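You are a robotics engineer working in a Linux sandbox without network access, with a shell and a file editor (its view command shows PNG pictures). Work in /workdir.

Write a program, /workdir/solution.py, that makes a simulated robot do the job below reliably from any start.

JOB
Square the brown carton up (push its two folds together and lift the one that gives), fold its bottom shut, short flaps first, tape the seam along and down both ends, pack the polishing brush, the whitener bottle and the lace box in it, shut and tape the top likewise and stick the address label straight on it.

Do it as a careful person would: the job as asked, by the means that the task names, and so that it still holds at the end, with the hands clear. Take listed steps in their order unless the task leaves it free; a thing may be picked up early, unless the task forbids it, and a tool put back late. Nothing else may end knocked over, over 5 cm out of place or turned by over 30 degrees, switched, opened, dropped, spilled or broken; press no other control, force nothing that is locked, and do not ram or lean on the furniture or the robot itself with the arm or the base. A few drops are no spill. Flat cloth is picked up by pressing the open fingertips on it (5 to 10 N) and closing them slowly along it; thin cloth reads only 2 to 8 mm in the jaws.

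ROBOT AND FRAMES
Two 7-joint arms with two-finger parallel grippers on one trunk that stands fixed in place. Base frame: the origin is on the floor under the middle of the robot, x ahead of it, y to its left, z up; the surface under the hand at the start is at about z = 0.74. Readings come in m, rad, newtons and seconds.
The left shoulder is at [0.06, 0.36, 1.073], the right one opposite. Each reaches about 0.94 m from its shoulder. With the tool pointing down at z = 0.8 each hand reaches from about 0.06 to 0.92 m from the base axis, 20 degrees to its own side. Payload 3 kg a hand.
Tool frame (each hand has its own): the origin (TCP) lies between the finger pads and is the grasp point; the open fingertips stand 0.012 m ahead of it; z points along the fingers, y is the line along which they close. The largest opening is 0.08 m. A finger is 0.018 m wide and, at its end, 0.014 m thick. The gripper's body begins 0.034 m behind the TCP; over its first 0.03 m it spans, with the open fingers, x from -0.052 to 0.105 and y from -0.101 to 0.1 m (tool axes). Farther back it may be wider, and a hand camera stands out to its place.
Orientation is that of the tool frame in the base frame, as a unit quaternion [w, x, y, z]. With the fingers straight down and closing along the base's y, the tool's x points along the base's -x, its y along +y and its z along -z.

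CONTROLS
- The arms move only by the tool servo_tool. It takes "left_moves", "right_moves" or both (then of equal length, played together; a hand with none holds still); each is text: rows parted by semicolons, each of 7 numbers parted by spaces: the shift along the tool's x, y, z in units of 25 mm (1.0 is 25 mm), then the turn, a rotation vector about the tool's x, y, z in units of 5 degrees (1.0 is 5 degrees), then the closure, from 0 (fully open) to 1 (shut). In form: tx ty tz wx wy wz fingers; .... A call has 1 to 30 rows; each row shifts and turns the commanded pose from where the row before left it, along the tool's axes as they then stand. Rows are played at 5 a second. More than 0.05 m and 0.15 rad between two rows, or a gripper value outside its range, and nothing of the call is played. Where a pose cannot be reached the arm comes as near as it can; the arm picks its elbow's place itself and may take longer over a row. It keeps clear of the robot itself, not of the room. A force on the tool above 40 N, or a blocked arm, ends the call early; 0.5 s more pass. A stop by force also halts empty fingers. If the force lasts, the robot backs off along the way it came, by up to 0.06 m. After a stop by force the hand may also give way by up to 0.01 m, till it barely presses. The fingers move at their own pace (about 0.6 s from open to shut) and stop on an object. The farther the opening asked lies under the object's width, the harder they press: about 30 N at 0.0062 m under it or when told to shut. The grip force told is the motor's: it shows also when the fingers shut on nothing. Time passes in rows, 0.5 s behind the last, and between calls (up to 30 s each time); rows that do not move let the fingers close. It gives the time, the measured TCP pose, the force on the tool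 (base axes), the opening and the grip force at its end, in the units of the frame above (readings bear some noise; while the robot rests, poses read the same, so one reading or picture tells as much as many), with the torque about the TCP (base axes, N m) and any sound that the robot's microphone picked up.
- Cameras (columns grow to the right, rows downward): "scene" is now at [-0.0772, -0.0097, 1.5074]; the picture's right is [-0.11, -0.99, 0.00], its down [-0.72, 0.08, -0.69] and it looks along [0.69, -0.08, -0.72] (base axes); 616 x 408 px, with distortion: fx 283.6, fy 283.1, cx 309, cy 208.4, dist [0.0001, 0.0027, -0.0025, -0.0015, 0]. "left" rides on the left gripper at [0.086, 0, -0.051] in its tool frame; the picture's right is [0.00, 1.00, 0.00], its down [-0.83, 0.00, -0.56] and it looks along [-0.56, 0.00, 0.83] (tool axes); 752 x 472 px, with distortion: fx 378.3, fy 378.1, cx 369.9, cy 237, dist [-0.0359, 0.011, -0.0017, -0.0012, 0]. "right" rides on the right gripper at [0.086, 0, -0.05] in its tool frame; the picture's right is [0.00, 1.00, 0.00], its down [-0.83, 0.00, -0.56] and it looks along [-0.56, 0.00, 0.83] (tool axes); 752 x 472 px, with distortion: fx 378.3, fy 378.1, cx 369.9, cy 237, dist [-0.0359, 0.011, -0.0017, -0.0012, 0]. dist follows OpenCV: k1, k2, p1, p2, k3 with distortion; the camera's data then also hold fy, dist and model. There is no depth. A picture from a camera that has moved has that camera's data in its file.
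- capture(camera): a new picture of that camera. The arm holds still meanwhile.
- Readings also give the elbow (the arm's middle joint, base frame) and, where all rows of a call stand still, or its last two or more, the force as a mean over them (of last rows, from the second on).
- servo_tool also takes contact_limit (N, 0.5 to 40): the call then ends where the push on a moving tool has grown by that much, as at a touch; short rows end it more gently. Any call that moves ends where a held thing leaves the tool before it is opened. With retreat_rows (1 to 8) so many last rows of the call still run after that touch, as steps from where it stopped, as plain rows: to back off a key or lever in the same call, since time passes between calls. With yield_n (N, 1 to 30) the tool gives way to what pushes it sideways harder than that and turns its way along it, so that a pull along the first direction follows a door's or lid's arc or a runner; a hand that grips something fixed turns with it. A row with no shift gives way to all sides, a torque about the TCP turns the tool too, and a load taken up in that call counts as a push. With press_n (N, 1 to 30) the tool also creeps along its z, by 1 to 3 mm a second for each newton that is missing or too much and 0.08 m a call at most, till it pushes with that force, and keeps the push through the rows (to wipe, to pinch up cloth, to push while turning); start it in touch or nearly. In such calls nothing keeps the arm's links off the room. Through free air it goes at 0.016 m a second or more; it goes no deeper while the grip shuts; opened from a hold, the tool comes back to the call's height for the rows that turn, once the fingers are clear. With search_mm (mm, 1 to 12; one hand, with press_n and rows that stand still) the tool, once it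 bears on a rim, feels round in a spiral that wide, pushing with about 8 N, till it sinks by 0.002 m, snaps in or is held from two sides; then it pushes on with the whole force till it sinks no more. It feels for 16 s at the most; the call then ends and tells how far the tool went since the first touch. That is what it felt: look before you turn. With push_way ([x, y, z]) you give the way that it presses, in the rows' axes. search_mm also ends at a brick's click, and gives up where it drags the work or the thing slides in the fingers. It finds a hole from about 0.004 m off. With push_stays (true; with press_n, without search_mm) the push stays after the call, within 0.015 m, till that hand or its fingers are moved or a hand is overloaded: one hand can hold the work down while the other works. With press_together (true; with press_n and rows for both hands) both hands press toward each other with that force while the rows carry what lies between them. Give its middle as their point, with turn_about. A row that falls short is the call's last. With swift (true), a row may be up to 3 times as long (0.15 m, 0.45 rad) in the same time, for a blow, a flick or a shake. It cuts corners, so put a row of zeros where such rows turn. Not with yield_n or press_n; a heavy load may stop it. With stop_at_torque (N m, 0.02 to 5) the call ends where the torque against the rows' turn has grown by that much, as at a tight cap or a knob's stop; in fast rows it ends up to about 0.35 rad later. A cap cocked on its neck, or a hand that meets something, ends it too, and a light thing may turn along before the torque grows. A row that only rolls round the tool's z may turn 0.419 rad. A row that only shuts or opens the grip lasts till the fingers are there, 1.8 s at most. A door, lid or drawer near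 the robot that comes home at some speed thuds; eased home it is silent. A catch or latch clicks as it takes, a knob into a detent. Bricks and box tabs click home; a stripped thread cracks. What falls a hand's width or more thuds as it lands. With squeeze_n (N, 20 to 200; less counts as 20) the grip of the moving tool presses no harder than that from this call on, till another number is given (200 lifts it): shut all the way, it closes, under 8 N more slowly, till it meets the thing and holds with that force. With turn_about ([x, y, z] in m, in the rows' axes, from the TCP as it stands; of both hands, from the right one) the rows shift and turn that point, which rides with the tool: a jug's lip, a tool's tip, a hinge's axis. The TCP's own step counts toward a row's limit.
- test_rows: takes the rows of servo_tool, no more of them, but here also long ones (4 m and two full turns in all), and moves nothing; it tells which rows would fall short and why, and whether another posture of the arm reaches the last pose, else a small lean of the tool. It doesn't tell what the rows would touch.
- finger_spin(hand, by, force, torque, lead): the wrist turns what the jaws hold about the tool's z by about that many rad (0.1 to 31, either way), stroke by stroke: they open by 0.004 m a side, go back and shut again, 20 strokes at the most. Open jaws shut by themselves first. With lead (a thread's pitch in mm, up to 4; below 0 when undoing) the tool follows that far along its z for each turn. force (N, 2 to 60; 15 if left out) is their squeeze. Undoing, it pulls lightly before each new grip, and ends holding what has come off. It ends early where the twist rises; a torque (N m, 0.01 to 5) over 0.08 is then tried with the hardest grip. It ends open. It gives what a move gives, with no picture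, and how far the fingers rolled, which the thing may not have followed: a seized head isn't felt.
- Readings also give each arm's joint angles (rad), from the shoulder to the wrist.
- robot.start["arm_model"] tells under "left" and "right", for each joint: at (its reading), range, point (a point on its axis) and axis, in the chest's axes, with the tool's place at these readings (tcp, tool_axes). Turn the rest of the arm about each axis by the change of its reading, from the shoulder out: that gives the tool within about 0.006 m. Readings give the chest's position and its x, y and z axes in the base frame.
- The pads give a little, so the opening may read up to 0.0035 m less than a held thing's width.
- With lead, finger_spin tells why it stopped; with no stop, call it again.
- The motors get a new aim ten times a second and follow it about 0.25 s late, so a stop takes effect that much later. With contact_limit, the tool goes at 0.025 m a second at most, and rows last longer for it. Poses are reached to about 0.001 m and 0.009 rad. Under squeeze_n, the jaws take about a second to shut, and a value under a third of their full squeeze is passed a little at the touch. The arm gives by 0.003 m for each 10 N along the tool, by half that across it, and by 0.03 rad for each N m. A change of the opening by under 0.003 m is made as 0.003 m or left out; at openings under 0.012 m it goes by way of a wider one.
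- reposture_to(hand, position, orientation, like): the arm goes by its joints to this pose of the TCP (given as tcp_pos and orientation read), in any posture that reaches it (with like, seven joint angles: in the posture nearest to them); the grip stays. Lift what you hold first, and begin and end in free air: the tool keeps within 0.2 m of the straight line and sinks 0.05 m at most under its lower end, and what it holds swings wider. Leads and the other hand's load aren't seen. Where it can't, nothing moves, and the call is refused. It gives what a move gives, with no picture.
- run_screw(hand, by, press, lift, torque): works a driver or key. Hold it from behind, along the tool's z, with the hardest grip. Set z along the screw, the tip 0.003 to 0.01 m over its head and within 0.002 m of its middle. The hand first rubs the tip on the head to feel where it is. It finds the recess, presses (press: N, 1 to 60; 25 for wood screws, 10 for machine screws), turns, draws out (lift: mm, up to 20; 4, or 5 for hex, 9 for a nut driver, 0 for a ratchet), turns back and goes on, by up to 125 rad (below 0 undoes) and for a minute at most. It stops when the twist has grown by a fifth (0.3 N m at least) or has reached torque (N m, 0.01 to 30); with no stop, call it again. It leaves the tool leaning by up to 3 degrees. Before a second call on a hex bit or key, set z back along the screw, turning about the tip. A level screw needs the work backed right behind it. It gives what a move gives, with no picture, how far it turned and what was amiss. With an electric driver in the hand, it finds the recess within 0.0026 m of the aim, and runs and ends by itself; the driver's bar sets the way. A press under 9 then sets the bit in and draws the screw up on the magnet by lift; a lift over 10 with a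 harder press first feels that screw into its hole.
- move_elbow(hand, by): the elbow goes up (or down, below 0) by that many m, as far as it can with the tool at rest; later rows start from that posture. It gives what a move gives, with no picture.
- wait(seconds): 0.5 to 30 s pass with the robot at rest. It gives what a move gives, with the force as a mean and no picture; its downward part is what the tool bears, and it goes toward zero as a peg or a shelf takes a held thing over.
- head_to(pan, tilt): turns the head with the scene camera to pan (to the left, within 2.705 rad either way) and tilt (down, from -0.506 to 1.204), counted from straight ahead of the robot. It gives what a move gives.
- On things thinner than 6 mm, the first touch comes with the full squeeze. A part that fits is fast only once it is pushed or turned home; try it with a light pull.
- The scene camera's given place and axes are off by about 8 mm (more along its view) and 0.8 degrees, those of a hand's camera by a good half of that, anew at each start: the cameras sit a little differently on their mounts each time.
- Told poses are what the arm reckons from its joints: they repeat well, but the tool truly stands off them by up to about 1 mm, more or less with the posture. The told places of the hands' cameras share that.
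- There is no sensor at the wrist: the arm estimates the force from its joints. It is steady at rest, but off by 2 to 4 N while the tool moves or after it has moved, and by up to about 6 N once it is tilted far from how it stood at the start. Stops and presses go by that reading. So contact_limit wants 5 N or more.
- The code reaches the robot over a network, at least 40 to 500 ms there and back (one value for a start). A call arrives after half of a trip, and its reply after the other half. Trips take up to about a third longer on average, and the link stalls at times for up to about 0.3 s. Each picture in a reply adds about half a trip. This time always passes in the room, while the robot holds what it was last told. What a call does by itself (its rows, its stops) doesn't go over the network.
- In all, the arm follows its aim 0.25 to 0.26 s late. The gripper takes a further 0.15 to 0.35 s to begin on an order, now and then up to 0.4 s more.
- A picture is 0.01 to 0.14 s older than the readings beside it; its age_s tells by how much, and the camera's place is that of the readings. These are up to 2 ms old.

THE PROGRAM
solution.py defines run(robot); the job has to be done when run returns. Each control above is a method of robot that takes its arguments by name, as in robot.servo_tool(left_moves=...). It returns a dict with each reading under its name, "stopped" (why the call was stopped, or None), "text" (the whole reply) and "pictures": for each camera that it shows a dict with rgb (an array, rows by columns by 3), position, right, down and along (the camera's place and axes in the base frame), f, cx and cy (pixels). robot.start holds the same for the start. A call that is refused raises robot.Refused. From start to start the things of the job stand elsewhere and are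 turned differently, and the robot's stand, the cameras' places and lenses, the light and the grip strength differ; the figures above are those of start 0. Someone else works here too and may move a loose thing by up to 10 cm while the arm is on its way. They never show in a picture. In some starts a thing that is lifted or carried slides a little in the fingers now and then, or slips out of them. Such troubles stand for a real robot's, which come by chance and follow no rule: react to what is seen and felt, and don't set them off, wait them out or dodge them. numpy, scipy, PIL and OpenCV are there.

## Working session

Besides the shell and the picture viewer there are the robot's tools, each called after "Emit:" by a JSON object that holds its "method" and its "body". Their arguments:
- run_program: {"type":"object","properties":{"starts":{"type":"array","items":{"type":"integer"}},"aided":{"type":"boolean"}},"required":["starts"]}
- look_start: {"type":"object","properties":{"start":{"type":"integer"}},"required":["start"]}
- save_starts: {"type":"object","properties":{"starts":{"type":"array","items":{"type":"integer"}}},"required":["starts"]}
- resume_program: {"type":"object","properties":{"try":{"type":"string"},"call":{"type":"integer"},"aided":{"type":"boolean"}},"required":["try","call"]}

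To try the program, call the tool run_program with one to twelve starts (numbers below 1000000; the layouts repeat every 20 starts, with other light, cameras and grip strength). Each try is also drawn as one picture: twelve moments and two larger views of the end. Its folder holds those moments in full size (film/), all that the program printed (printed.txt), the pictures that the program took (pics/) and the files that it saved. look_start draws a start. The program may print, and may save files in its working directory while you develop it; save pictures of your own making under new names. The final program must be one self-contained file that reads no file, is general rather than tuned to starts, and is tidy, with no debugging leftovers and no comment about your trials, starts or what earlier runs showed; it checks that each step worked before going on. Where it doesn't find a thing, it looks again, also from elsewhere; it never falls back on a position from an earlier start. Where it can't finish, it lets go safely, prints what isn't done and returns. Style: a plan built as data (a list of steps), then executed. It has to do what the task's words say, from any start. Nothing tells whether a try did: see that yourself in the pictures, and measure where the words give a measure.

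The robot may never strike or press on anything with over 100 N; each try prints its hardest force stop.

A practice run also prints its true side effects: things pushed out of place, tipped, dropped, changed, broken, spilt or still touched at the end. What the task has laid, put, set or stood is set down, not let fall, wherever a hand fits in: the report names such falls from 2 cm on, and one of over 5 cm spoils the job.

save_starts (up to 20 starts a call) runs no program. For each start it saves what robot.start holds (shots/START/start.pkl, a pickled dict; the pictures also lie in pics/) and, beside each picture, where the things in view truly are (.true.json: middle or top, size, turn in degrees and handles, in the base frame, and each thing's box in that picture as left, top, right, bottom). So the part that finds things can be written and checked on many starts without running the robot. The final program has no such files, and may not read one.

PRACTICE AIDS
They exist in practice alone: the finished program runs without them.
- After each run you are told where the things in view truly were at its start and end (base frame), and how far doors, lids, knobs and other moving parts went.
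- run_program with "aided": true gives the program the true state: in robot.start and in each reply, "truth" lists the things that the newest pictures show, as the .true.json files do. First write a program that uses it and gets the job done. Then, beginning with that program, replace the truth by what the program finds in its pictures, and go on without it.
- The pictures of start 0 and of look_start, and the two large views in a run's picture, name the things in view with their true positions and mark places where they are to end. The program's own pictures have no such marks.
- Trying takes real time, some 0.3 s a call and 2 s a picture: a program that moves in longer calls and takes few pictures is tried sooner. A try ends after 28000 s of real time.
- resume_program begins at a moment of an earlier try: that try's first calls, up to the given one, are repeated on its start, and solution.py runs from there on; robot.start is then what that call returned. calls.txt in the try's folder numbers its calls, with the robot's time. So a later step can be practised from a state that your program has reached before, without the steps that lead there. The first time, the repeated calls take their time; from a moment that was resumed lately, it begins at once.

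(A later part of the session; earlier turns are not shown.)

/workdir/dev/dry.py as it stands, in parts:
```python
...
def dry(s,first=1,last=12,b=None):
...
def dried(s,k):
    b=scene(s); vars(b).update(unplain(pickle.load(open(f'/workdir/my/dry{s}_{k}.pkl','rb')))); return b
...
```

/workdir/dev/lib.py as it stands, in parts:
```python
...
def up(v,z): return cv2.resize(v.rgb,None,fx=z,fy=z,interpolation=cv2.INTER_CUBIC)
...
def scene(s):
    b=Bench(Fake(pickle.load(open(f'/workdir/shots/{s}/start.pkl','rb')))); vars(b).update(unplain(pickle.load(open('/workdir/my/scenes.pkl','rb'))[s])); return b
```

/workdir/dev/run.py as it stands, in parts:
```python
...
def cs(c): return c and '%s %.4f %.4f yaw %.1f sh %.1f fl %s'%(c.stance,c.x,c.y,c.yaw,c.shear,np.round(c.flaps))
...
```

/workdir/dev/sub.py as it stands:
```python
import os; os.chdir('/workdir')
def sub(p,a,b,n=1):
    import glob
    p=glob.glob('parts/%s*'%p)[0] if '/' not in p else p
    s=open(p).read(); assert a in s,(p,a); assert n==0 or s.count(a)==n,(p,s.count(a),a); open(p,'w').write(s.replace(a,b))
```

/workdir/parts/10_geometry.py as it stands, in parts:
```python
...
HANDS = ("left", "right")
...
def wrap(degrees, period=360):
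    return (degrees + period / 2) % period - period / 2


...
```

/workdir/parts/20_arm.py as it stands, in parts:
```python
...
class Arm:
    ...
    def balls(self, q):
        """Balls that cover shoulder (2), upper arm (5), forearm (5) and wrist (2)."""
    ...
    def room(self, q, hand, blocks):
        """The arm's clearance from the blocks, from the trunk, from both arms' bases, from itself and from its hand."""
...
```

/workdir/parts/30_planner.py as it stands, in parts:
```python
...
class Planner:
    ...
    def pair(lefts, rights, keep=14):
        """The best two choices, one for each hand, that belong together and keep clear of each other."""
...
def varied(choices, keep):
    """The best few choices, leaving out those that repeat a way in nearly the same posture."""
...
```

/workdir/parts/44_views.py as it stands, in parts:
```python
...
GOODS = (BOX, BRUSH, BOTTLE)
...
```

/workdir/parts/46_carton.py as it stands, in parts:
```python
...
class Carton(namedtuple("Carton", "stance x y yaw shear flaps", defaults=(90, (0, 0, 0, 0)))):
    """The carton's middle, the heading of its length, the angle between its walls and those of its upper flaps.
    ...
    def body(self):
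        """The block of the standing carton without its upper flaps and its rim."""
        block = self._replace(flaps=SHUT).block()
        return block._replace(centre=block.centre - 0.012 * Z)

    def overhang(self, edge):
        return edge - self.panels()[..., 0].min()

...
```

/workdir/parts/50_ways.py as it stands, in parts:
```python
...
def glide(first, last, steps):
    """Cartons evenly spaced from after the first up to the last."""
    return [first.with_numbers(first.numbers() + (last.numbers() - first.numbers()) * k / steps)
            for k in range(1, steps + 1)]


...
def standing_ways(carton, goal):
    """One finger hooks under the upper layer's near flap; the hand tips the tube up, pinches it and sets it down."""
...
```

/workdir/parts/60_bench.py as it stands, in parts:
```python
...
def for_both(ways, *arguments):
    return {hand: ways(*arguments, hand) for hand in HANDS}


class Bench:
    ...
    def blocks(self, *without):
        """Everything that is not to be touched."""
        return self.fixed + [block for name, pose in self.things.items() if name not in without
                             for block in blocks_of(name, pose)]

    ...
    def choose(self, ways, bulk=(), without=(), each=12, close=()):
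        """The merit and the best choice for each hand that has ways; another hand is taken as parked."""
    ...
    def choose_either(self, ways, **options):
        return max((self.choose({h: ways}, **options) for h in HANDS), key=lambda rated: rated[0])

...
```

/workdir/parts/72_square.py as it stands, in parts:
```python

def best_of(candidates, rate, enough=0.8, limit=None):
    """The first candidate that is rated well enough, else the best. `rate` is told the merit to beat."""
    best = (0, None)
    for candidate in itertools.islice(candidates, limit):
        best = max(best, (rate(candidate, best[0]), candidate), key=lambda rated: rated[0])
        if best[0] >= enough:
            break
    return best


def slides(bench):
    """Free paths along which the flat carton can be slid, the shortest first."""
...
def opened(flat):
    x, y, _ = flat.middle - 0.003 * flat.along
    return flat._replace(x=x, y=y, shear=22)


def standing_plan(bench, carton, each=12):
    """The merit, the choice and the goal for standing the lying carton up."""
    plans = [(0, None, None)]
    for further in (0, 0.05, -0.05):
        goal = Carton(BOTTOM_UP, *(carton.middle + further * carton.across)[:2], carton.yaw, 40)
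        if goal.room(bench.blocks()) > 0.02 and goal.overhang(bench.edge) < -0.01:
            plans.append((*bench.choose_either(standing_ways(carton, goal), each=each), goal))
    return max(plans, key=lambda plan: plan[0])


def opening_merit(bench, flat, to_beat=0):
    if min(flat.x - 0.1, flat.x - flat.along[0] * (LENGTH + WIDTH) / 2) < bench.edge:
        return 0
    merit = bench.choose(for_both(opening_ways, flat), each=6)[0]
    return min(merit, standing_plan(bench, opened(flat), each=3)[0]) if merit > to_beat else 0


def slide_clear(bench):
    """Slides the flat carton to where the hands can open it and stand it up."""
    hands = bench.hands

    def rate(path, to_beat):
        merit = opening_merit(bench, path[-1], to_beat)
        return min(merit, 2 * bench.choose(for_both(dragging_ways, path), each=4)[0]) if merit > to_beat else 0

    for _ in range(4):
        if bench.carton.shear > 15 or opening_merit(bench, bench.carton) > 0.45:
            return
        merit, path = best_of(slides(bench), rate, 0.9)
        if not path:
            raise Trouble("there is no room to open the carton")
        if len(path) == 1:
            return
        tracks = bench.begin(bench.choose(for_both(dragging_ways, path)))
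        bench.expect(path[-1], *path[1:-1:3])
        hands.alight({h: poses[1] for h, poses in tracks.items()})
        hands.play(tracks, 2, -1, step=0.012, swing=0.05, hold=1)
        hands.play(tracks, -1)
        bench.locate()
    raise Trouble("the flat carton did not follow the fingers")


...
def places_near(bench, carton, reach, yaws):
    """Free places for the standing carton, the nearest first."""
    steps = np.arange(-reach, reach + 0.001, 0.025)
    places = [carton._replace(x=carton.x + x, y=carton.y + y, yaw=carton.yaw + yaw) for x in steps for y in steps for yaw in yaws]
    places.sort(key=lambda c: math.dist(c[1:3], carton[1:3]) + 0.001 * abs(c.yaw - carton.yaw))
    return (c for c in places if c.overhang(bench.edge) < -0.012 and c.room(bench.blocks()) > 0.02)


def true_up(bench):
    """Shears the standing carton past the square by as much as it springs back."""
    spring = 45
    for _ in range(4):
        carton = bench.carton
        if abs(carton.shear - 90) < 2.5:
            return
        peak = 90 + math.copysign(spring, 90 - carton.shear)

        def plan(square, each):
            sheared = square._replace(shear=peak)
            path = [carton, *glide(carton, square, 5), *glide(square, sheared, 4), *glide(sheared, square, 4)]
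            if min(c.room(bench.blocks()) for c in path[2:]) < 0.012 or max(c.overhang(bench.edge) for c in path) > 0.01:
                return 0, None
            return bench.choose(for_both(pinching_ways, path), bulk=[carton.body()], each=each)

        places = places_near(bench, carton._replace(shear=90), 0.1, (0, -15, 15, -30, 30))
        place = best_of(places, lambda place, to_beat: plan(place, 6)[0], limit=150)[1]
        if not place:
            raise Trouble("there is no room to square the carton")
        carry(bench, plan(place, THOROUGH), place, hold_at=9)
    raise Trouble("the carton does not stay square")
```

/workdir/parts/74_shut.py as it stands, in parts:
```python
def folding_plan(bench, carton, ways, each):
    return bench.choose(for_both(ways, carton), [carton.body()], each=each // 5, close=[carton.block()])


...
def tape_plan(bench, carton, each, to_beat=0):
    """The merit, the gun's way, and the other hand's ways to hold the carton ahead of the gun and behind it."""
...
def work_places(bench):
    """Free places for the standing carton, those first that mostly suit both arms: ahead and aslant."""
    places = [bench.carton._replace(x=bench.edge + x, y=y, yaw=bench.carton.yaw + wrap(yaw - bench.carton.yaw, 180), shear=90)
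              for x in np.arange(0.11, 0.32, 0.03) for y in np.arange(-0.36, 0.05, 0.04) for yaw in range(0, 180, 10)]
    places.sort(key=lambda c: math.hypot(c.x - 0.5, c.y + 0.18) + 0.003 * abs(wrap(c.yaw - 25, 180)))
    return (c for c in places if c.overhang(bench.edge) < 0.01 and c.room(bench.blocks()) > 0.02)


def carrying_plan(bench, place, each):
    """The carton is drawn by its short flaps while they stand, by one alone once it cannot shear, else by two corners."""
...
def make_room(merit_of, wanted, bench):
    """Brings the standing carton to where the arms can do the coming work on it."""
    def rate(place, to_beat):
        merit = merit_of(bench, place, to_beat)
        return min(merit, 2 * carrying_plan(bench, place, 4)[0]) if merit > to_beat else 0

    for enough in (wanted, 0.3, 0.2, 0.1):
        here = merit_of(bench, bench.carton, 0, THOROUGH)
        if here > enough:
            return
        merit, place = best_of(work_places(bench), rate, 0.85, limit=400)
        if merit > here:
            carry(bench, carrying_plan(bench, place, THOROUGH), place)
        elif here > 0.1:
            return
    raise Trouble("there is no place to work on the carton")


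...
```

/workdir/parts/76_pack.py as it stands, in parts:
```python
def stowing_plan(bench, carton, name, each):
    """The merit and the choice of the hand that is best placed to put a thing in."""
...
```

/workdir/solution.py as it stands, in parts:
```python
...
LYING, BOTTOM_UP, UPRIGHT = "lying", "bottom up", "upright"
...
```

```bash
cd /workdir; cat parts/76_pack.py parts/78_label.py dev/dry.py dev/f21.py dev/bg.sh
```

```text
def stowing_plan(bench, carton, name, each):
    """The merit and the choice of the hand that is best placed to put a thing in."""
    plans = [(0, None)]
    for hand in HANDS:
        merit, choices = bench.choose({hand: stowing_ways(carton, name)}, each=each, close=[carton.block()])
        if merit and not bench.pickings(name, hand, carton):
            unhindered = bench.choose({hand: fetching_ways(bench.things[name], GRIPS[name])}, without=bench.things, each=6)
            merit = min(merit, unhindered[0], 0.9)
        plans.append((merit, choices))
    return max(plans, key=lambda plan: plan[0])


def slide_free(bench, hand, name):
    """Slides a thing away from its neighbours until there is room for the hand round it."""
    hands, pose, bulk = bench.hands, bench.things[name], [bench.carton.block()]
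    block, = blocks_of(name, pose)
    others = bench.blocks(name) + bulk
    needed = min(0.008, clearance(points_of(block), 0.0, others) - 0.001)
    slides = sorted(itertools.product((0.03, 0.045, 0.06, 0.08, 0.11), range(0, 360, 30)),
                    key=lambda slide: slide[0] * (1 + abs(sin(slide[1]))))
    for by in (far * heading(pose[2] + way) for far, way in slides):
        swept = np.concatenate([points_of(block) + k * by for k in (0.3, 0.6, 1)])
        if clearance(swept, 0.0, others) < needed or pose[0] + by[0] < bench.edge + 0.045:
            continue
        if not all(bench.pickings(name, hand, bench.carton, by + off * unit(by)) for off in (0, -0.014)):
            continue
        rated = bench.choose_either(sliding_ways(block.centre + block.half * Z, by), bulk=bulk, without=[name])
        if rated[0] > 0.3:
            tracks = bench.begin(rated)
            hands.alight({h: poses[1] for h, poses in tracks.items()})
            hands.play(tracks, 2, 3, step=0.003, hold=1)
            hands.play(tracks, 3)
            bench.locate()
            return
    raise Trouble(f"there is no room for the hand round the {name}")


def packing_merit(bench, carton, to_beat, each=20):
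    merit = shutting_merit(bench, carton, to_beat, each)
    for name in GOODS:
        if merit > to_beat and name in bench.things:
            merit = min(merit, stowing_plan(bench, carton, name, each // 2)[0])
    return merit


def pack(name, bench):
    hands = bench.hands
    if name not in bench.things:
        return
    choices = stowing_plan(bench, bench.carton, name, THOROUGH)[1]
    if not choices:
        raise Trouble(f"no hand can bring the {name} into the carton")
    hand, = choices
    for _ in range(3):
        if not bench.pickings(name, hand, bench.carton):
            slide_free(bench, hand, name)
    take(bench, hand, name, bench.pickings(name, hand, bench.carton), GENTLE)
    tracks = bench.begin((1, choices))
    hands.play(tracks, 1, 5, step=0.008, swing=0.05)
    hands.play(tracks, 5, -3, step=0.003, swing=0.03, contact_limit=12)
    hands.play(tracks, -3, -2, step=0.0015, hold=1, contact_limit=8)
    if abs(hands.gap(hand) - GRIPS[name][0].width) > 0.005 or hands.pose(hand).p[2] > tracks[hand][-3].p[2] + 0.012:
        raise Trouble(f"the {name} did not reach the carton's floor")
    hands.grip({hand: tracks[hand][-1].gap}, squeeze_n=FIRM)
    del bench.held[hand]
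    hands.load[hand] = NO_LOAD
    hands.play(tracks, -2, step=0.012)
    bench.locate()


def labelling_plan(bench, carton, each):
    """The merit, the hand, and the side of its camera with which the label can be both peeled off and laid on."""
    pose, best = bench.things[LABEL], (0, None, None)
    for hand, camera in itertools.product(HANDS, (1, -1)):
        merit = bench.choose({hand: peeling_ways(pose, camera)}, [*blocks_of(LABEL, pose), carton.block()], [LABEL], each)[0]
        if merit > best[0]:
            merit = min(merit, bench.choose({hand: laying_ways(carton, camera)}, [carton.block()], each=each)[0])
            best = max(best, (merit, hand, camera), key=lambda plan: plan[0])
    return best


def labelling_merit(bench, carton, to_beat, each=20):
    return labelling_plan(bench, carton, each)[0] if LABEL in bench.things else 1


def peel_label(bench):
    if LABEL not in bench.things:
        return
    hands, pose = bench.hands, bench.things[LABEL]
    _, hand, camera = labelling_plan(bench, bench.carton, THOROUGH)
    if not hand:
        raise Trouble("no hand can bring the label to the carton")
    feeder = blocks_of(LABEL, pose)
    tracks = bench.begin(bench.choose({hand: peeling_ways(pose, camera)}, [*feeder, bench.carton.block()], [LABEL], THOROUGH))
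    hands.play(tracks, 1, 2, step=0.015)
    hands.play(tracks, 2, 4, step=0.005, hold=1)
    hands.play(tracks, 4, 5, hold=5, squeeze_n=FIRM)
    if not 0.0001 < hands.gap(hand) < 0.002:
        raise Trouble(f"the {hand} hand missed the label's tab")
    hands.play(tracks, 5, 6, step=0.005)
    hands.play(tracks, 6, step=0.012, hold=1)
    if hands.gap(hand) < 0.0001:
        raise Trouble("the label slipped from the fingers")
    del bench.things[LABEL]
    bench.fixed += feeder
    bench.held[hand], hands.load[hand] = (LABEL, camera, pose), LABEL_LOAD


def lay_label(bench):
    hands = bench.hands
    for hand, (_, camera, _) in list(bench.held.items()):
        tracks = bench.begin(bench.choose({hand: laying_ways(bench.carton, camera)}, [bench.carton.block()], each=THOROUGH))
        hands.play(tracks, 1, 2, step=0.008)
        hands.play(tracks, 2, 6, step=0.004, hold=2)
        hands.play(tracks, 6, 7, hold=3)
        del bench.held[hand]
        hands.load[hand] = NO_LOAD
        hands.play(tracks, 7, 8, step=0.004, hold=2)
        hands.play(tracks, 8, step=0.015)
    label_on_top(bench)


def label_on_top(bench):
    """The pose of the label where it lies flat on the carton."""
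    carton = bench.locate()
    view = bench.view()
    top = shape_of(view, [view.project(np.array([carton.at(x * 0.13, y * 0.095, CARD) for x, y in ((1, 1), (1, -1), (-1, -1), (-1, 1))]))])
    up = RIM[carton.stance] + CARD - TABLE
    kind = Kind([prism(0, 0, LABEL_LENGTH, 0.076, up, up + 0.0005)], white, (carton.yaw,))
    for seen in sightings(view, kind, top & (view.arm_depth > 2)):
        if seen.match > 0.7:
            return seen.pose
    raise Trouble("the label does not lie flat on the carton")


def press_label(bench):
    hands, pose = bench.hands, label_on_top(bench)
    rated = bench.choose_either(dabbing_ways(bench.carton, pose), bulk=[bench.carton.block()], each=THOROUGH)
    (hand, poses), = bench.begin(rated).items()
    height = hands.feel_down(hand, poses[1], 0.008, 0.012)
    dabs = [shifted(dab, (height + up) * Z) for dab in poses[1:-1] for up in (0.008, -0.006, -0.006, -0.006, 0.008)]
    hands.move(hand, *dabs[1:], step=0.005)
    hands.move(hand, poses[-1], step=0.02)
    if abs(wrap(label_on_top(bench)[2] - bench.carton.yaw, 180)) > 6:
        print("The label sits askew.")
# dry.py layouts... : the whole plan with kinematics only
exec(open('/workdir/dev/lib.py').read())
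import os,io,contextlib
class Refused(Exception): pass
def dry(s,first=1,last=12,b=None):
    b=b or scene(s); H=b.hands; b.robot.Refused=Refused; b.robot.log=open(os.devnull,'w'); out=[]
    Q={h:H.parkings(h)[0] for h in HANDS}
    def fk(h): _,_,p,R=b.planner.arms[h].forward(Q[h][None]); return Pose(p[0],R[0],H.aim[h].gap)
    H.pose=fk; H.posture=lambda h:Q[h]; H.wait=lambda t:None; H.force=lambda h:np.zeros(3)
    for h in HANDS: H.aim[h]=fk(h)._replace(gap=OPEN)
    def gap(h):
        if H.aim[h].gap>0: return H.aim[h].gap
        if h in b.held: return 0.0003 if b.held[h][0]==LABEL else b.held[h][1].width
        p=H.aim[h].p
        for n,t in b.things.items():
            if n==LABEL:
                if math.dist(p[:2],t[:2])<0.06 and p[2]<1.01 and abs(H.aim[h].R[2,2])<0.8: return 0.0003
            elif math.dist(p[:2],t[:2])<(0.06 if n==GUN else 0.02) and p[2]<0.82: return GRIPS[n][0].width
        return 0.003
    H.gap=gap
    def follow(tracks,step=0.04,swing=0.13,hold=0,**o):
        for goals in zip(*tracks.values()):
            legs={h:(H.aim[h],g,Rotation.from_matrix(H.aim[h].R.T@g.R).as_rotvec()) for h,g in zip(tracks,goals)}
            n=max(math.ceil(max(np.linalg.norm(g.p-a.p)/0.03,np.linalg.norm(w)/0.13,0.5)) for a,g,w in legs.values())
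            for k in np.arange(1,n+1)/n:
                H.trail.append(dict(H.aim))
                for h,(a,g,w) in legs.items():
                    P=Pose(a.p+(g.p-a.p)*k,a.R@Rotation.from_rotvec(w*k).as_matrix(),g.gap)
                    q,miss=b.planner.arms[h].solve(Q[h][None],P.p[None],P.R[None],4)
                    if miss[0]>0.003: H.fail({h:Q[h]},h+' out of reach')
                    Q[h]=q[0]; H.aim[h]=P
                room=min(H.rooms(h,Q[h][None],Q[OTHER[h]],[]).min() for h in HANDS)
                if room<-0.015: H.fail({h:Q[h] for h in tracks},'meets the robot %.3f'%room)
        return False
    def swing(h,end,pose=None): Q[h]=end; H.aim[h]=(pose or fk(h))._replace(gap=H.aim[h].gap); return True
    H.follow=follow; H.swing=swing; H.feel_down=lambda h,pose,a,bl:(follow({h:[pose]}),0.006*(abs(pose.R[2,2])<0.8))[1]
    def locate(): H.park(b.everything()); b.maybe=[b.carton]; return b.carton
    b.locate=locate; b.recheck=lambda:None; b.view=lambda c='scene':None
    b.sight=lambda v,n,near=None,seen=0:Sighting(b.things[n].copy(),None,None,1,1)
    tu=b.take_up
    def take_up(rated,busy=None): out.append('%.1f'%rated[0]); return tu(rated,busy)
    b.take_up=take_up
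    g=globals()
    def check_tape(bench):
        for way in (1,-1): bench.take_up(bench.choose_either(inspecting_ways(bench.carton,way),bulk=[bench.carton.block()]))
    def press_down(bench,choice):
        H.grip({'left':choice.way.poses[0].gap}); hover,*down=bench.take_up((choice.merit,{'left':choice}),busy='right')['left']; H.move('left',*down); return hover
    def sliding(top,by):
        b.slid=top,by; return g['_sliding'](top,by)
    g.setdefault('_sliding',sliding_ways); g.setdefault('_slide_free',slide_free)
    def slide(bench,hand,name): g['_slide_free'](bench,hand,name); b.things[name]=b.things[name]+b.slid[1]; out.append('slid')
    g.update(check_tape=check_tape,press_down=press_down,sliding_ways=sliding,slide_free=slide,label_on_top=lambda bench:vec(*bench.locate().at(0,-0.041,0)[:2],bench.carton.yaw))
    t00=time.process_time(); ok=True
    for k,(text,acts) in list(enumerate(PLAN))[first:last]:
        def wrapd(act):
            def f(b):
                c=b.carton; t0=time.process_time(); act(b); name=getattr(act,'__name__',None) or act.func.__name__
                if name in('make_room','slide_clear') and c is not b.carton: out.append('@(%.2f %.2f %.0f)'%(b.carton.x,b.carton.y,wrap(b.carton.yaw,180)))
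                if time.process_time()-t0>15: out.append('%ds'%(time.process_time()-t0))
            return f
        out.append('|%d'%k); buf=io.StringIO()
        with contextlib.redirect_stdout(buf): ok=carry_out(b,text,[wrapd(a) for a in acts])
        if buf.getvalue(): out.append(str([l.split(': ',1)[-1][:44] for l in buf.getvalue().strip().split('\n')][:3]))
        if not ok: break
        pickle.dump(plain({a:v for a,v in vars(b).items() if a in('mounts','table','fixed','carton','maybe','things','held','homes')}),open(f'/workdir/my/dry{s}_{k+1}.pkl','wb'))
    # the weakest merit of each step only
    line=[];low=None
    for w in out:
        if w[0].isdigit() and w[-1]!='s': low=min(low or 9,float(w))
        else:
            if w[0]=='|' and low is not None: line.append('%.1f'%low); low=None
            line.append(w)
    print(s,'OK' if ok else 'FAIL','%ds'%(time.process_time()-t00),' '.join(line).replace('| ','|'),low,flush=True)
def dried(s,k):
    b=scene(s); vars(b).update(unplain(pickle.load(open(f'/workdir/my/dry{s}_{k}.pkl','rb')))); return b
if __name__=='__main__':
    for s in sys.argv[1:]:
        s,_,k=s.partition(':')
        dry(int(s),int(k),b=dried(int(s),int(k))) if k else dry(int(s))
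exec(open('/workdir/dev/lib.py').read())
exec(open('/workdir/dev/f16.py').read().split("if __name__")[0].split('\n',1)[1])
b=scene(5); print(cs(b.carton),opening_merit(b,b.carton),b.choose(for_both(opening_ways,b.carton),each=6)[0],standing_plan(b,opened(b.carton))[0])
def rate(path,to_beat):
    m=opening_merit(b,path[-1],to_beat); return min(m,2*b.choose(for_both(dragging_ways,path),each=4)[0]) if m>to_beat else 0
m,path=best_of(slides(b),rate,0.9); print(m,cs(path[-1]))
m,ch,goal=standing_plan(b,opened(path[-1])); print(m,cs(goal)); carton=goal; b.carton=goal
n=0
for sq in itertools.islice(places_near(b,carton._replace(shear=90),0.1,(0,-15,15,-30,30)),150):
    sh=sq._replace(shear=135); path=[carton,*glide(carton,sq,5),*glide(sq,sh,4),*glide(sh,sq,4)]
    r=min(c.room(b.blocks()) for c in path[2:])
    if r>0.012 and n<8:
        n+=1; w=for_both(pinching_ways,path); print(cs(sq),[[(c.way.side,round(c.merit,2)) for c in varied(b.planner.rate(h,w[h],b.blocks(),[carton.body()],each=12),3)] for h in HANDS])
im,P=topview(b); cv2.imwrite('my/m.png',im)
#!/bin/bash
# bg.sh script args... : two at a time, output in my/bg.txt
export OMP_NUM_THREADS=1 OPENBLAS_NUM_THREADS=1; f=$1; shift; : > /workdir/my/bg.txt
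printf '%s\n' ${@:-$(seq 0 19)} | xargs -P2 -I{} sh -c "timeout 900 python3 $f {} >> /workdir/my/bg.txt 2>&1 || echo {} TIMEOUT/CRASH >> /workdir/my/bg.txt"; sort -s -n -k1,1 /workdir/my/bg.txt
```

```bash
cd /workdir; cat dev/lib.py; cat > dev/f22.py <<'E'
exec(open('/workdir/dev/lib.py').read())
b=scene(5)
def rate(path,to_beat):
    m=opening_merit(b,path[-1],to_beat); return min(m,2*b.choose(for_both(dragging_ways,path),each=4)[0]) if m>to_beat else 0
print(cs(b.carton)); 
w=for_both(opening_ways,b.carton); print([[(round(c.merit,2)) for c in varied(b.planner.rate(h,w[h],b.blocks(),each=12),3)] for h in HANDS])
m,path=best_of(slides(b),rate,0.9); print(m,cs(path[-1]))
m,ch,goal=standing_plan(b,opened(path[-1])); print(m,cs(goal)); carton=goal; b.carton=goal
n=0
for sq in itertools.islice(places_near(b,carton._replace(shear=90),0.1,(0,-15,15,-30,30)),150):
    sh=sq._replace(shear=135); path=[carton,*glide(carton,sq,5),*glide(sq,sh,4),*glide(sh,sq,4)]
    r=min(c.room(b.blocks()) for c in path[2:])
    print(round(r,3),round(max(c.overhang(b.edge) for c in path),3),end='; ')
    if r>0.012 and n<3:
        n+=1; w=for_both(pinching_ways,path); rated={h:b.planner.rate(h,w[h],b.blocks(),[carton.body()],each=12) for h in HANDS}
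        print(cs(sq),b.planner.pair(rated['left'],rated['right'])[0])
        for l in varied(rated['left'],3):
            for r in varied(rated['right'],3):
                if l.way.side==r.way.side:
                    d=np.linalg.norm(l.balls[0][:,:,None]-r.balls[0][:,None],axis=3)-l.balls[1][:,None]-r.balls[1]
                    print('   ',l.way.side,round(l.merit,2),round(r.merit,2),d.min().round(3),np.unravel_index(d.argmin(),d.shape))
E
python3 dev/f22.py
```

```text
import pickle,json,glob,sys,time
exec(''.join(open(f).read() for f in sorted(glob.glob('/workdir/parts/[0-8]*.py'))))
np.set_printoptions(precision=3,suppress=True,linewidth=220)
_r=open('/workdir/dev/run.py').read()
exec(_r[_r.index('def cs('):_r.index('def save(')])
def truth(s):
    T={}
    for f in glob.glob(f'/workdir/shots/{s%20}/pics/*.true.json'):
        for t in json.load(open(f))['things']: T[t['name'].replace('red ','')]=t
    return T
def loadview(f,mounts=None):
    p,m,b=pickle.load(open(f,'rb')); p['rgb']=cv2.imdecode(p['rgb'],1)
    cam='scene' if p['rgb'].shape[1]<700 else ('left' if np.linalg.norm(b[0][8:8+40]-p['position'],axis=1).min()<0.03 else 'right')
    v=View(p,mounts[cam] if mounts else m,b); v.name=cam
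    K=np.array([[p['f'],0,p['cx']],[0,p['fy'],p['cy']],[0,0,1]]); v.rgb=cv2.undistort(p['rgb'],K,np.array(p['dist']))
    return v
def state(run,k): return unplain(eval(open(glob.glob(f'/workdir/runs/{run}*/state%02d.txt'%k)[0]).read())['bench'])
def up(v,z): return cv2.resize(v.rgb,None,fx=z,fy=z,interpolation=cv2.INTER_CUBIC)
def px(q,z): return ((q+.5)*z-.5).round().astype(np.int32)
def draw(v,im,c,z,col=(0,255,0)):
    for q in v.project(edge_pieces(v,c)[0](c)): cv2.line(im,tuple(px(q[0],z)),tuple(px(q[-1],z)),col)
def sheet(ims,cols):
    h=max(i.shape[0] for i in ims); w=max(i.shape[1] for i in ims); W=np.zeros((h*((len(ims)+cols-1)//cols),w*cols,3),np.uint8)
    for k,i in enumerate(ims): W[h*(k//cols):h*(k//cols)+i.shape[0],w*(k%cols):w*(k%cols)+i.shape[1]]=i
    cv2.imwrite('/workdir/my/m.png',W[...,::-1])
class Fake:
    def __init__(s,d): s.start=d
def scene(s):
    b=Bench(Fake(pickle.load(open(f'/workdir/shots/{s}/start.pkl','rb')))); vars(b).update(unplain(pickle.load(open('/workdir/my/scenes.pkl','rb'))[s])); return b
lying 0.5151 -0.3286 yaw -87.7 sh 2.0 fl [-0.  0.  0. -0.]
[[], []]
1.1162467761237125 lying 0.5001 -0.3586 yaw -122.7 sh 2.0 fl [-0.  0.  0. -0.]
1.1227680016497295 bottom up 0.5017 -0.3561 yaw -122.7 sh 40.0 fl [0 0 0 0]
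0.101 -0.061; bottom up 0.5017 -0.3561 yaw -122.7 sh 90.0 fl [0 0 0 0] 0
0.085 -0.089; bottom up 0.5017 -0.3561 yaw -107.7 sh 90.0 fl [0 0 0 0] 0
0.108 -0.038; bottom up 0.5017 -0.3561 yaw -137.7 sh 90.0 fl [0 0 0 0] 0
0.094 -0.061; 0.103 -0.036; 0.086 -0.061; 0.09 -0.086; 0.073 -0.11; 0.114 -0.024; 0.093 -0.036; 0.094 -0.086; 0.1 -0.036; 0.071 -0.086; 0.091 -0.089; 0.098 -0.038; 0.095 -0.064; 0.069 -0.089; 0.073 -0.114; 0.107 -0.013; 0.112 -0.038; 0.109 -0.063; 0.08 -0.061; 0.075 -0.111; 0.102 -0.011; 0.067 -0.061; 0.091 -0.064; 0.088 -0.114; 0.097 -0.013; 0.099 -0.063; 0.081 -0.064; 0.054 -0.114; 0.117 -0.013; 0.096 -0.063; 0.08 -0.11; 0.104 -0.024; 0.082 -0.092; 0.058 -0.11; 0.064 -0.124; 0.114 0.001; 0.123 -0.024; 0.115 -0.049; 0.093 -0.111; 0.079 -0.036; 0.081 -0.086; 0.055 -0.111; 0.092 -0.011; 0.112 -0.011; 0.085 -0.036; 0.051 -0.086; 0.079 -0.089; 0.062 -0.13; 0.085 -0.038; 0.1 -0.088; 0.1 -0.039; 0.049 -0.089; 0.107 0.012; 0.094 -0.038; 0.079 -0.092; 0.076 -0.124; 0.104 0.001; 0.105 -0.049; 0.07 -0.092; 0.048 -0.124; 0.124 0.001; 0.112 -0.049; 0.083 -0.111; 0.078 -0.011; 0.036 -0.111; 0.102 -0.011; 0.079 -0.13; 0.099 -0.088; 0.079 -0.064; 0.08 -0.114; 0.044 -0.13; 0.084 -0.013; 0.087 -0.063; 0.081 -0.088; 0.09 -0.039; 0.093 -0.039; 0.097 0.012; 0.065 -0.064; 0.034 -0.114; 0.117 0.012; 0.107 -0.013; 0.077 -0.063; 0.056 -0.061; 0.065 -0.135; 0.05 -0.061; 0.082 -0.135; 0.055 -0.036; 0.058 -0.086; 0.042 -0.135; 0.073 -0.036; 0.031 -0.086; 0.056 -0.11; 0.055 -0.133; 0.094 -0.024; 0.115 -0.074; 0.091 -0.07; 0.041 -0.11; 0.113 0.026; 0.102 -0.024; 0.081 -0.13; 0.088 -0.088; 0.078 -0.039; 0.02 -0.13; 0.083 0.012; 0.061 -0.088; 0.079 -0.039; 0.109 0.012; 0.068 -0.133; 0.105 -0.074; 0.054 -0.092; 0.057 -0.124; 0.042 -0.133; 0.094 0.001; 0.095 -0.049; 0.101 -0.074; 0.077 -0.07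; 0.08 -0.07; 0.103 0.026; 0.055 -0.092; 0.03 -0.124; 0.123 0.026; 0.113 0.001; 0.09 -0.049; 0.056 -0.089; 0.055 -0.135; 0.061 -0.038; 0.085 -0.113; 0.099 -0.014; 0.03 -0.089; 0.076 -0.038; 0.059 -0.111; 0.083 -0.135; 0.059 -0.011; 0.02 -0.135; 0.078 -0.011; 0.07 -0.135; 0.055 -0.064; 0.061 -0.114; 0.036 -0.135; 0.1 -0.113; 0.06 -0.013; 0.063 -0.063; 0.065 -0.113; 0.089 -0.014; 0.104 -0.014; 0.045 -0.064; 0.083 -0.013; 
```

```bash
cd /workdir; cat > dev/f22.py <<'E'
exec(open('/workdir/dev/lib.py').read())
b=scene(5)
carton=Carton(BOTTOM_UP,0.5017,-0.3561,-122.7,40); b.carton=carton
sq=carton._replace(shear=90); sh=sq._replace(shear=135); path=[carton,*glide(carton,sq,5),*glide(sq,sh,4),*glide(sh,sq,4)]
w=for_both(pinching_ways,path)
for h in HANDS:
    for way in w[h]:
        r=b.planner.rate(h,[way],b.blocks(),[carton.body()],each=60)
        print(h,way.side,way.poses[1].p,way.poses[1].R[:,0],[round(c.merit,2) for c in r[:2]], [round(c.merit,2) for c in b.planner.rate(h,[way],[],[],each=60)[:2]])
print(b.edge,b.things)
E
python3 dev/f22.py; grep -h "^#" runs/034_start*/log.txt | head -20; grep -n "^5 \|^4 " my/bg.txt
```

```text
left 1 [ 0.435 -0.457  0.986] [ 0.127 -0.992  0.   ] [] []
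left 1 [ 0.435 -0.457  0.986] [-0.127  0.992  0.   ] [] []
left -1 [ 0.568 -0.255  0.986] [ 0.127 -0.992  0.   ] [] []
left -1 [ 0.568 -0.255  0.986] [-0.127  0.992  0.   ] [] []
right -1 [ 0.435 -0.457  0.986] [ 0.127 -0.992  0.   ] [np.float64(1.24), np.float64(1.23)] [np.float64(1.24), np.float64(1.24)]
right -1 [ 0.435 -0.457  0.986] [-0.127  0.992  0.   ] [np.float64(1.26), np.float64(1.26)] [np.float64(1.26), np.float64(1.26)]
right 1 [ 0.568 -0.255  0.986] [ 0.127 -0.992  0.   ] [np.float64(1.37), np.float64(1.37)] [np.float64(1.36), np.float64(1.36)]
right 1 [ 0.568 -0.255  0.986] [-0.127  0.992  0.   ] [np.float64(1.33), np.float64(1.33)] [np.float64(1.33), np.float64(1.33)]
0.2880000000000001 {'lace box': array([ 0.462,  0.13 , -2.402]), 'polishing brush': array([ 0.387, -0.02 , 16.315]), 'whitener bottle': array([0.37 , 0.089, 8.574]), 'address label': array([ 0.523, -0.014,  3.325]), 'tape gun': array([ 0.577, -0.642,  8.05 ])}
## 1 slide the flat carton clear
## 2 open the carton
## 3 stand it bottom up
## 4 square it
1:5 FAIL 33s |1 @(0.50 -0.36 57) ['there is no room to square the carton', 'there is no room to square the carton', 'there is no room to square the carton'] 1.0
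```

```bash
cd /workdir; cat > /tmp/e.py <<'E'
exec(open('/workdir/dev/sub.py').read())
sub('72','''def best_of(candidates, rate, enough=0.8, limit=None):
    """The first candidate that is rated well enough, else the best. `rate` is told the merit to beat."""
    best = (0, None)
    for candidate in itertools.islice(candidates, limit):
        best = max(best, (rate(candidate, best[0]), candidate), key=lambda rated: rated[0])
        if best[0] >= enough:
            break
    return best
''','''def best_of(candidates, rate, patience=250):
    """The best of the first candidates: the more have been rated, the less is enough. `rate` is told the merit to beat."""
    best = (0, None)
    for tried, candidate in enumerate(itertools.islice(candidates, 3 * patience)):
        best = max(best, (rate(candidate, best[0]), candidate), key=lambda rated: rated[0])
        if best[0] > np.interp(tried, (0, patience), (0.9, 0.25)):
            break
    return best
''')
sub('72',"best_of(slides(bench), rate, 0.9)","best_of(slides(bench), rate, 1000)")
sub('72',"lambda place, to_beat: plan(place, 6)[0], limit=150)[1]","lambda place, to_beat: plan(place, 6)[0], 100)[1]")
sub('74',"best_of(work_places(bench), rate, 0.85, limit=400)","best_of(work_places(bench), rate)")
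sub('72','''    """The merit, the choice and the goal for standing the lying carton up."""
    plans = [(0, None, None)]
    for further in (0, 0.05, -0.05):
        goal = Carton(BOTTOM_UP, *(carton.middle + further * carton.across)[:2], carton.yaw, 40)
        if goal.room(bench.blocks()) > 0.02 and goal.overhang(bench.edge) < -0.01:
            plans.append((*bench.choose_either(standing_ways(carton, goal), each=each), goal))
    return max(plans, key=lambda plan: plan[0])
''','''    """The merit, the choice and the goal for standing the lying carton up where both hands can reach it."""
    best = (0, None, None)
    for aside, further in itertools.product((0, math.copysign(0.05, carton.y), math.copysign(0.1, carton.y)), (0, 0.05, -0.05)):
        goal = Carton(BOTTOM_UP, *(carton.middle + further * carton.across + aside * carton.along)[:2], carton.yaw, 40)
        if best[0] < 0.7 and goal.room(bench.blocks()) > 0.02 and goal.overhang(bench.edge) < -0.01:
            reach = 1.5 * bench.choose(for_both(pinching_ways, [goal, goal]), [goal.body()], each=2 * each)[0]
            if reach > best[0]:
                merit, choices = bench.choose_either(standing_ways(carton, goal), each=each)
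                best = max(best, (min(merit, reach), choices, goal), key=lambda plan: plan[0])
    return best
''')
E
python3 /tmp/e.py; sed -n 1,75p parts/46_carton.py; (time dev/bg.sh dev/dry.py 5 1) 2>&1 | tail
```

```text
# ---------------------------------------------------------------- the carton

LENGTH, WIDTH, HEIGHT = 0.24, 0.17, 0.101
CARD, FLAP, TAPE = 0.0035, 0.085, 0.048
LYING, BOTTOM_UP, UPRIGHT = "lying", "bottom up", "upright"
SHUT, FOLDED = (90, 90, 90, 90), 36
RIM = {BOTTOM_UP: 0.9255, UPRIGHT: 0.8415}


def face_shares(firsts, seconds):
    """Weights that turn a panel's four corners into a grid of points on it."""
    return np.array([((1 - a) * (1 - b), a * (1 - b), a * b, (1 - a) * b) for a in firsts for b in seconds])


class Carton(namedtuple("Carton", "stance x y yaw shear flaps", defaults=(90, (0, 0, 0, 0)))):
    """The carton's middle, the heading of its length, the angle between its walls and those of its upper flaps.

    Walls and flaps are counted from the front one, which lies on the side away from `across`.
    """

    @property
    def along(self):
        return heading(self.yaw)

    @property
    def across(self):
        return heading(self.yaw + 90)

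    @property
    def middle(self):
        return vec(self.x, self.y, 0)

    @property
    def shut(self):
        return min(self.flaps[::2]) > 78

    def at(self, along, across, up):
        """A point measured from the middle of the standing carton's rim."""
        return self.middle + along * self.along + across * self.across + (RIM[self.stance] + up) * Z

    def frame(self):
        """The middle of the tube and its axes, the last of which runs through it."""
        if self.stance == LYING:
            return (self.middle + (TABLE + CARD + WIDTH * sin(self.shear) / 2) * Z,
                    np.column_stack([self.along, Z, -self.across]))
        return self.at(0, 0, -HEIGHT / 2), np.column_stack([self.along, self.across, Z])

    def panels(self):
        """The bare outer faces of the walls, the upper flaps and, while they are open, the lower flaps."""
        long, short = LENGTH * X, WIDTH * heading(self.shear)
        corners = np.array([0 * X, long, long + short, short]) - (long + short) / 2
        walls, upper, lower = [], [], []
        bare = (FLAP - TAPE / 2, 0.002) if self.shut else (FLAP, FLAP)
        for k, angle in enumerate(self.flaps):
            a, b = corners[k], corners[(k + 1) % 4]
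            run = unit(b - a)
            out, half = cross(run, Z), (HEIGHT / 2 - CARD * (k % 2)) * Z
            walls.append(np.array([a - half, b - half, b + half, a + half]) + CARD * out)
            for flaps, way, fold, reach in ((upper, 1, angle, bare[k % 2]), (lower, -1, 0, FLAP)):
                hinge = np.array([a + 0.002 * run, b - 0.002 * run]) + way * half
                hinge += CARD * (out * cos(fold) + way * Z * sin(fold))
                flaps.append(np.vstack([hinge, hinge[::-1] + reach * (way * Z * cos(fold) - out * sin(fold))]))
        middle, axes = self.frame()
        return np.array(walls + upper + lower * (self.stance != UPRIGHT)) @ axes.T + middle

    def block(self):
        middle, axes = self.frame()
        own = ((self.panels() - middle) @ axes).reshape(-1, 3)
        return Block(middle + axes @ (own.min(0) + own.max(0)) / 2, axes, np.ptp(own, axis=0) / 2)

    def body(self):
        """The block of the standing carton without its upper flaps and its rim."""
        block = self._replace(flaps=SHUT).block()
        return block._replace(centre=block.centre - 0.012 * Z)
1 OK 430s |1 0.5 |2 @(0.52 -0.12 30) 1.0 |3 1.1 |4 1.3 |5 @(0.49 -0.20 50) 15s ['there is no place to work on the carton'] 1.0 |6 slid 1.0 |7 1.0 |8 1.2 |9 1.1 |10 1.4 |11 1.3
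5 OK 81s |1 @(0.50 -0.36 62) 19s 0.8 |2 @(0.52 -0.24 40) 1.0 |3 0.9 |4 @(0.49 -0.28 20) 1.2 |5 @(0.52 -0.24 40) 37s slid 1.0 |6 slid 1.0 |7 1.0 |8 1.1 |9 1.1 |10 1.3 |11 1.3

real	7m20.911s
user	8m32.380s
sys	0m0.927s
```

```bash
cd /workdir; cat > dev/f23.py <<'E'
exec(open('/workdir/dev/dry.py').read().split("if __name__")[0])
s,k=map(int,sys.argv[1].split(':')); b=dried(s,k); print(cs(b.carton),b.edge,{n:t.round(2).tolist() for n,t in b.things.items()})
for c in itertools.islice(work_places(b),0,160,4):
    t=[time.process_time()]; m=[]
    for f in (lambda:tape_plan(b,c,20)[0],lambda:folding_plan(b,c,short_flap_ways,20)[0],lambda:folding_plan(b,c,long_flap_ways,20)[0],*(lambda n=n:stowing_plan(b,c,n,10)[0] for n in GOODS),lambda:carrying_plan(b,c,4)[0]):
        m.append(f()); t.append(time.process_time())
    print('%.2f %.2f %4.0f'%(c.x,c.y,wrap(c.yaw,180)),np.round(m,1),np.diff(t).round(1) if c.y>-0.17 and c.x<0.5 else '')
E
python3 dev/f23.py 1:5
```

```text
upright 0.5220 -0.1200 yaw -150.0 sh 90.0 fl [0 0 0 0] 0.2920000000000001 {'lace box': [0.35, 0.32, -111.79], 'polishing brush': [0.41, 0.13, 1.02], 'whitener bottle': [0.39, 0.21, -0.93], 'address label': [0.59, 0.18, -0.48], 'tape gun': [0.51, -0.48, 10.49]}
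0.49 -0.16   20 [0.2 0.2 1.4 0.  1.  0.7 1.4] [0.2 0.  0.1 0.1 0.1 0.2 0. ]
0.52 -0.16   20 [0.6 0.3 1.4 0.  1.  0.7 1.4] 
0.46 -0.16   20 [0.  1.  1.4 0.  0.9 0.6 1.4] [0.6 0.  0.2 0.  0.  0.  0. ]
0.49 -0.16   10 [0.  0.3 1.4 0.  0.8 0.8 1.4] [0.1 0.  0.2 0.  0.  0.  0. ]
0.55 -0.16   20 [0.  0.1 1.4 0.  0.9 0.7 1.4] 
0.52 -0.16   10 [0.  1.  1.4 0.  0.9 0.9 1.4] 
0.49 -0.12   20 [0.  0.5 1.4 0.  0.9 0.9 1.4] [0.2 0.  0.2 0.  0.1 0.  0. ]
0.52 -0.12   20 [0.6 0.6 1.4 0.  0.9 0.9 1.4] 
0.43 -0.16   20 [0.1 0.6 1.3 0.1 0.9 0.7 1.4] [0.4 0.  0.2 0.  0.  0.  0. ]
0.46 -0.12   20 [0.  0.2 1.3 0.  0.9 0.8 1.4] [0.1 0.  0.2 0.  0.1 0.  0. ]
0.46 -0.16   10 [0.  0.3 1.3 0.  0.9 0.5 1.4] [0.1 0.  0.2 0.  0.  0.  0. ]
0.55 -0.12   20 [0.  1.  1.4 0.  0.8 0.9 1.4] 
0.49 -0.16    0 [0.  0.1 1.3 0.  0.8 1.  1.4] [0.  0.  0.2 0.  0.  0.  0. ]
0.58 -0.16   20 [0.  0.  1.4 0.  1.  0.7 1.4] 
0.55 -0.20   10 [0.  0.  1.4 0.  0.9 0.8 1.4] 
0.52 -0.20    0 [0.  0.2 1.4 0.  0.8 1.  1.4] 
0.49 -0.24   10 [0.  0.5 1.4 0.  0.8 0.7 1.4] 
0.43 -0.24   20 [0.1 0.1 1.3 0.  0.9 0.5 1.4] 
0.52 -0.24   10 [0.3 0.1 1.4 0.  1.  0.6 1.4] 
0.49 -0.28   20 [1.  0.7 1.4 0.  0.9 0.2 1.4] 
0.43 -0.20   10 [0.8 0.8 1.2 0.  0.9 0.7 1.4] 
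0.46 -0.24   10 [0.2 0.7 1.3 0.1 0.9 0.7 1.4] 
0.52 -0.08   20 [0.2 1.  1.4 0.  0.9 0.8 1.4] 
0.46 -0.16    0 [0.  0.5 1.2 0.  0.8 1.1 1.4] [0.  0.  0.2 0.  0.  0.  0. ]
0.46 -0.08   20 [0.  0.5 1.3 0.  0.9 0.8 1.4] [0.1 0.  0.2 0.  0.  0.  0. ]
0.55 -0.12   10 [0.  0.  1.4 0.  0.9 1.1 1.4] 
0.49 -0.16   60 [0.  0.8 1.4 0.  0.8 0.6 1.4] [0.2 0.  0.1 0.  0.  0.  0. ]
0.55 -0.08   20 [0.  1.2 1.4 0.  0.8 1.1 1.4] 
0.58 -0.20   10 [0.  0.  1.4 0.  1.  0.7 1.3] 
0.55 -0.20   50 [0.  1.1 1.4 0.1 0.9 0.4 1.4] 
0.52 -0.20  -10 [0.  0.2 1.3 0.  0.6 1.1 1.4] 
0.49 -0.24   50 [0.9 0.5 1.4 0.  0.8 0.5 1.4] 
0.43 -0.24   40 [0.3 0.6 1.3 0.  0.8 0.5 1.4] 
0.43 -0.28   30 [0.8 0.6 1.4 0.  0.8 0.  1.4] 
0.52 -0.24   50 [0.  0.9 1.4 0.1 0.8 0.5 1.4] 
0.49 -0.28   10 [0.  0.9 1.4 0.  0.9 0.3 1.4] 
0.43 -0.20    0 [0.5 0.6 1.2 0.  0.8 1.  1.4] 
0.46 -0.24    0 [0.  0.8 1.2 0.  0.9 0.9 1.4] 
0.52 -0.08   10 [0.  1.2 1.4 0.  0.8 1.2 1.4] 
0.46 -0.16  -10 [0.  1.  1.2 0.  0.8 1.2 1.4] [0.  0.  0.2 0.  0.  0.  0. ]
```

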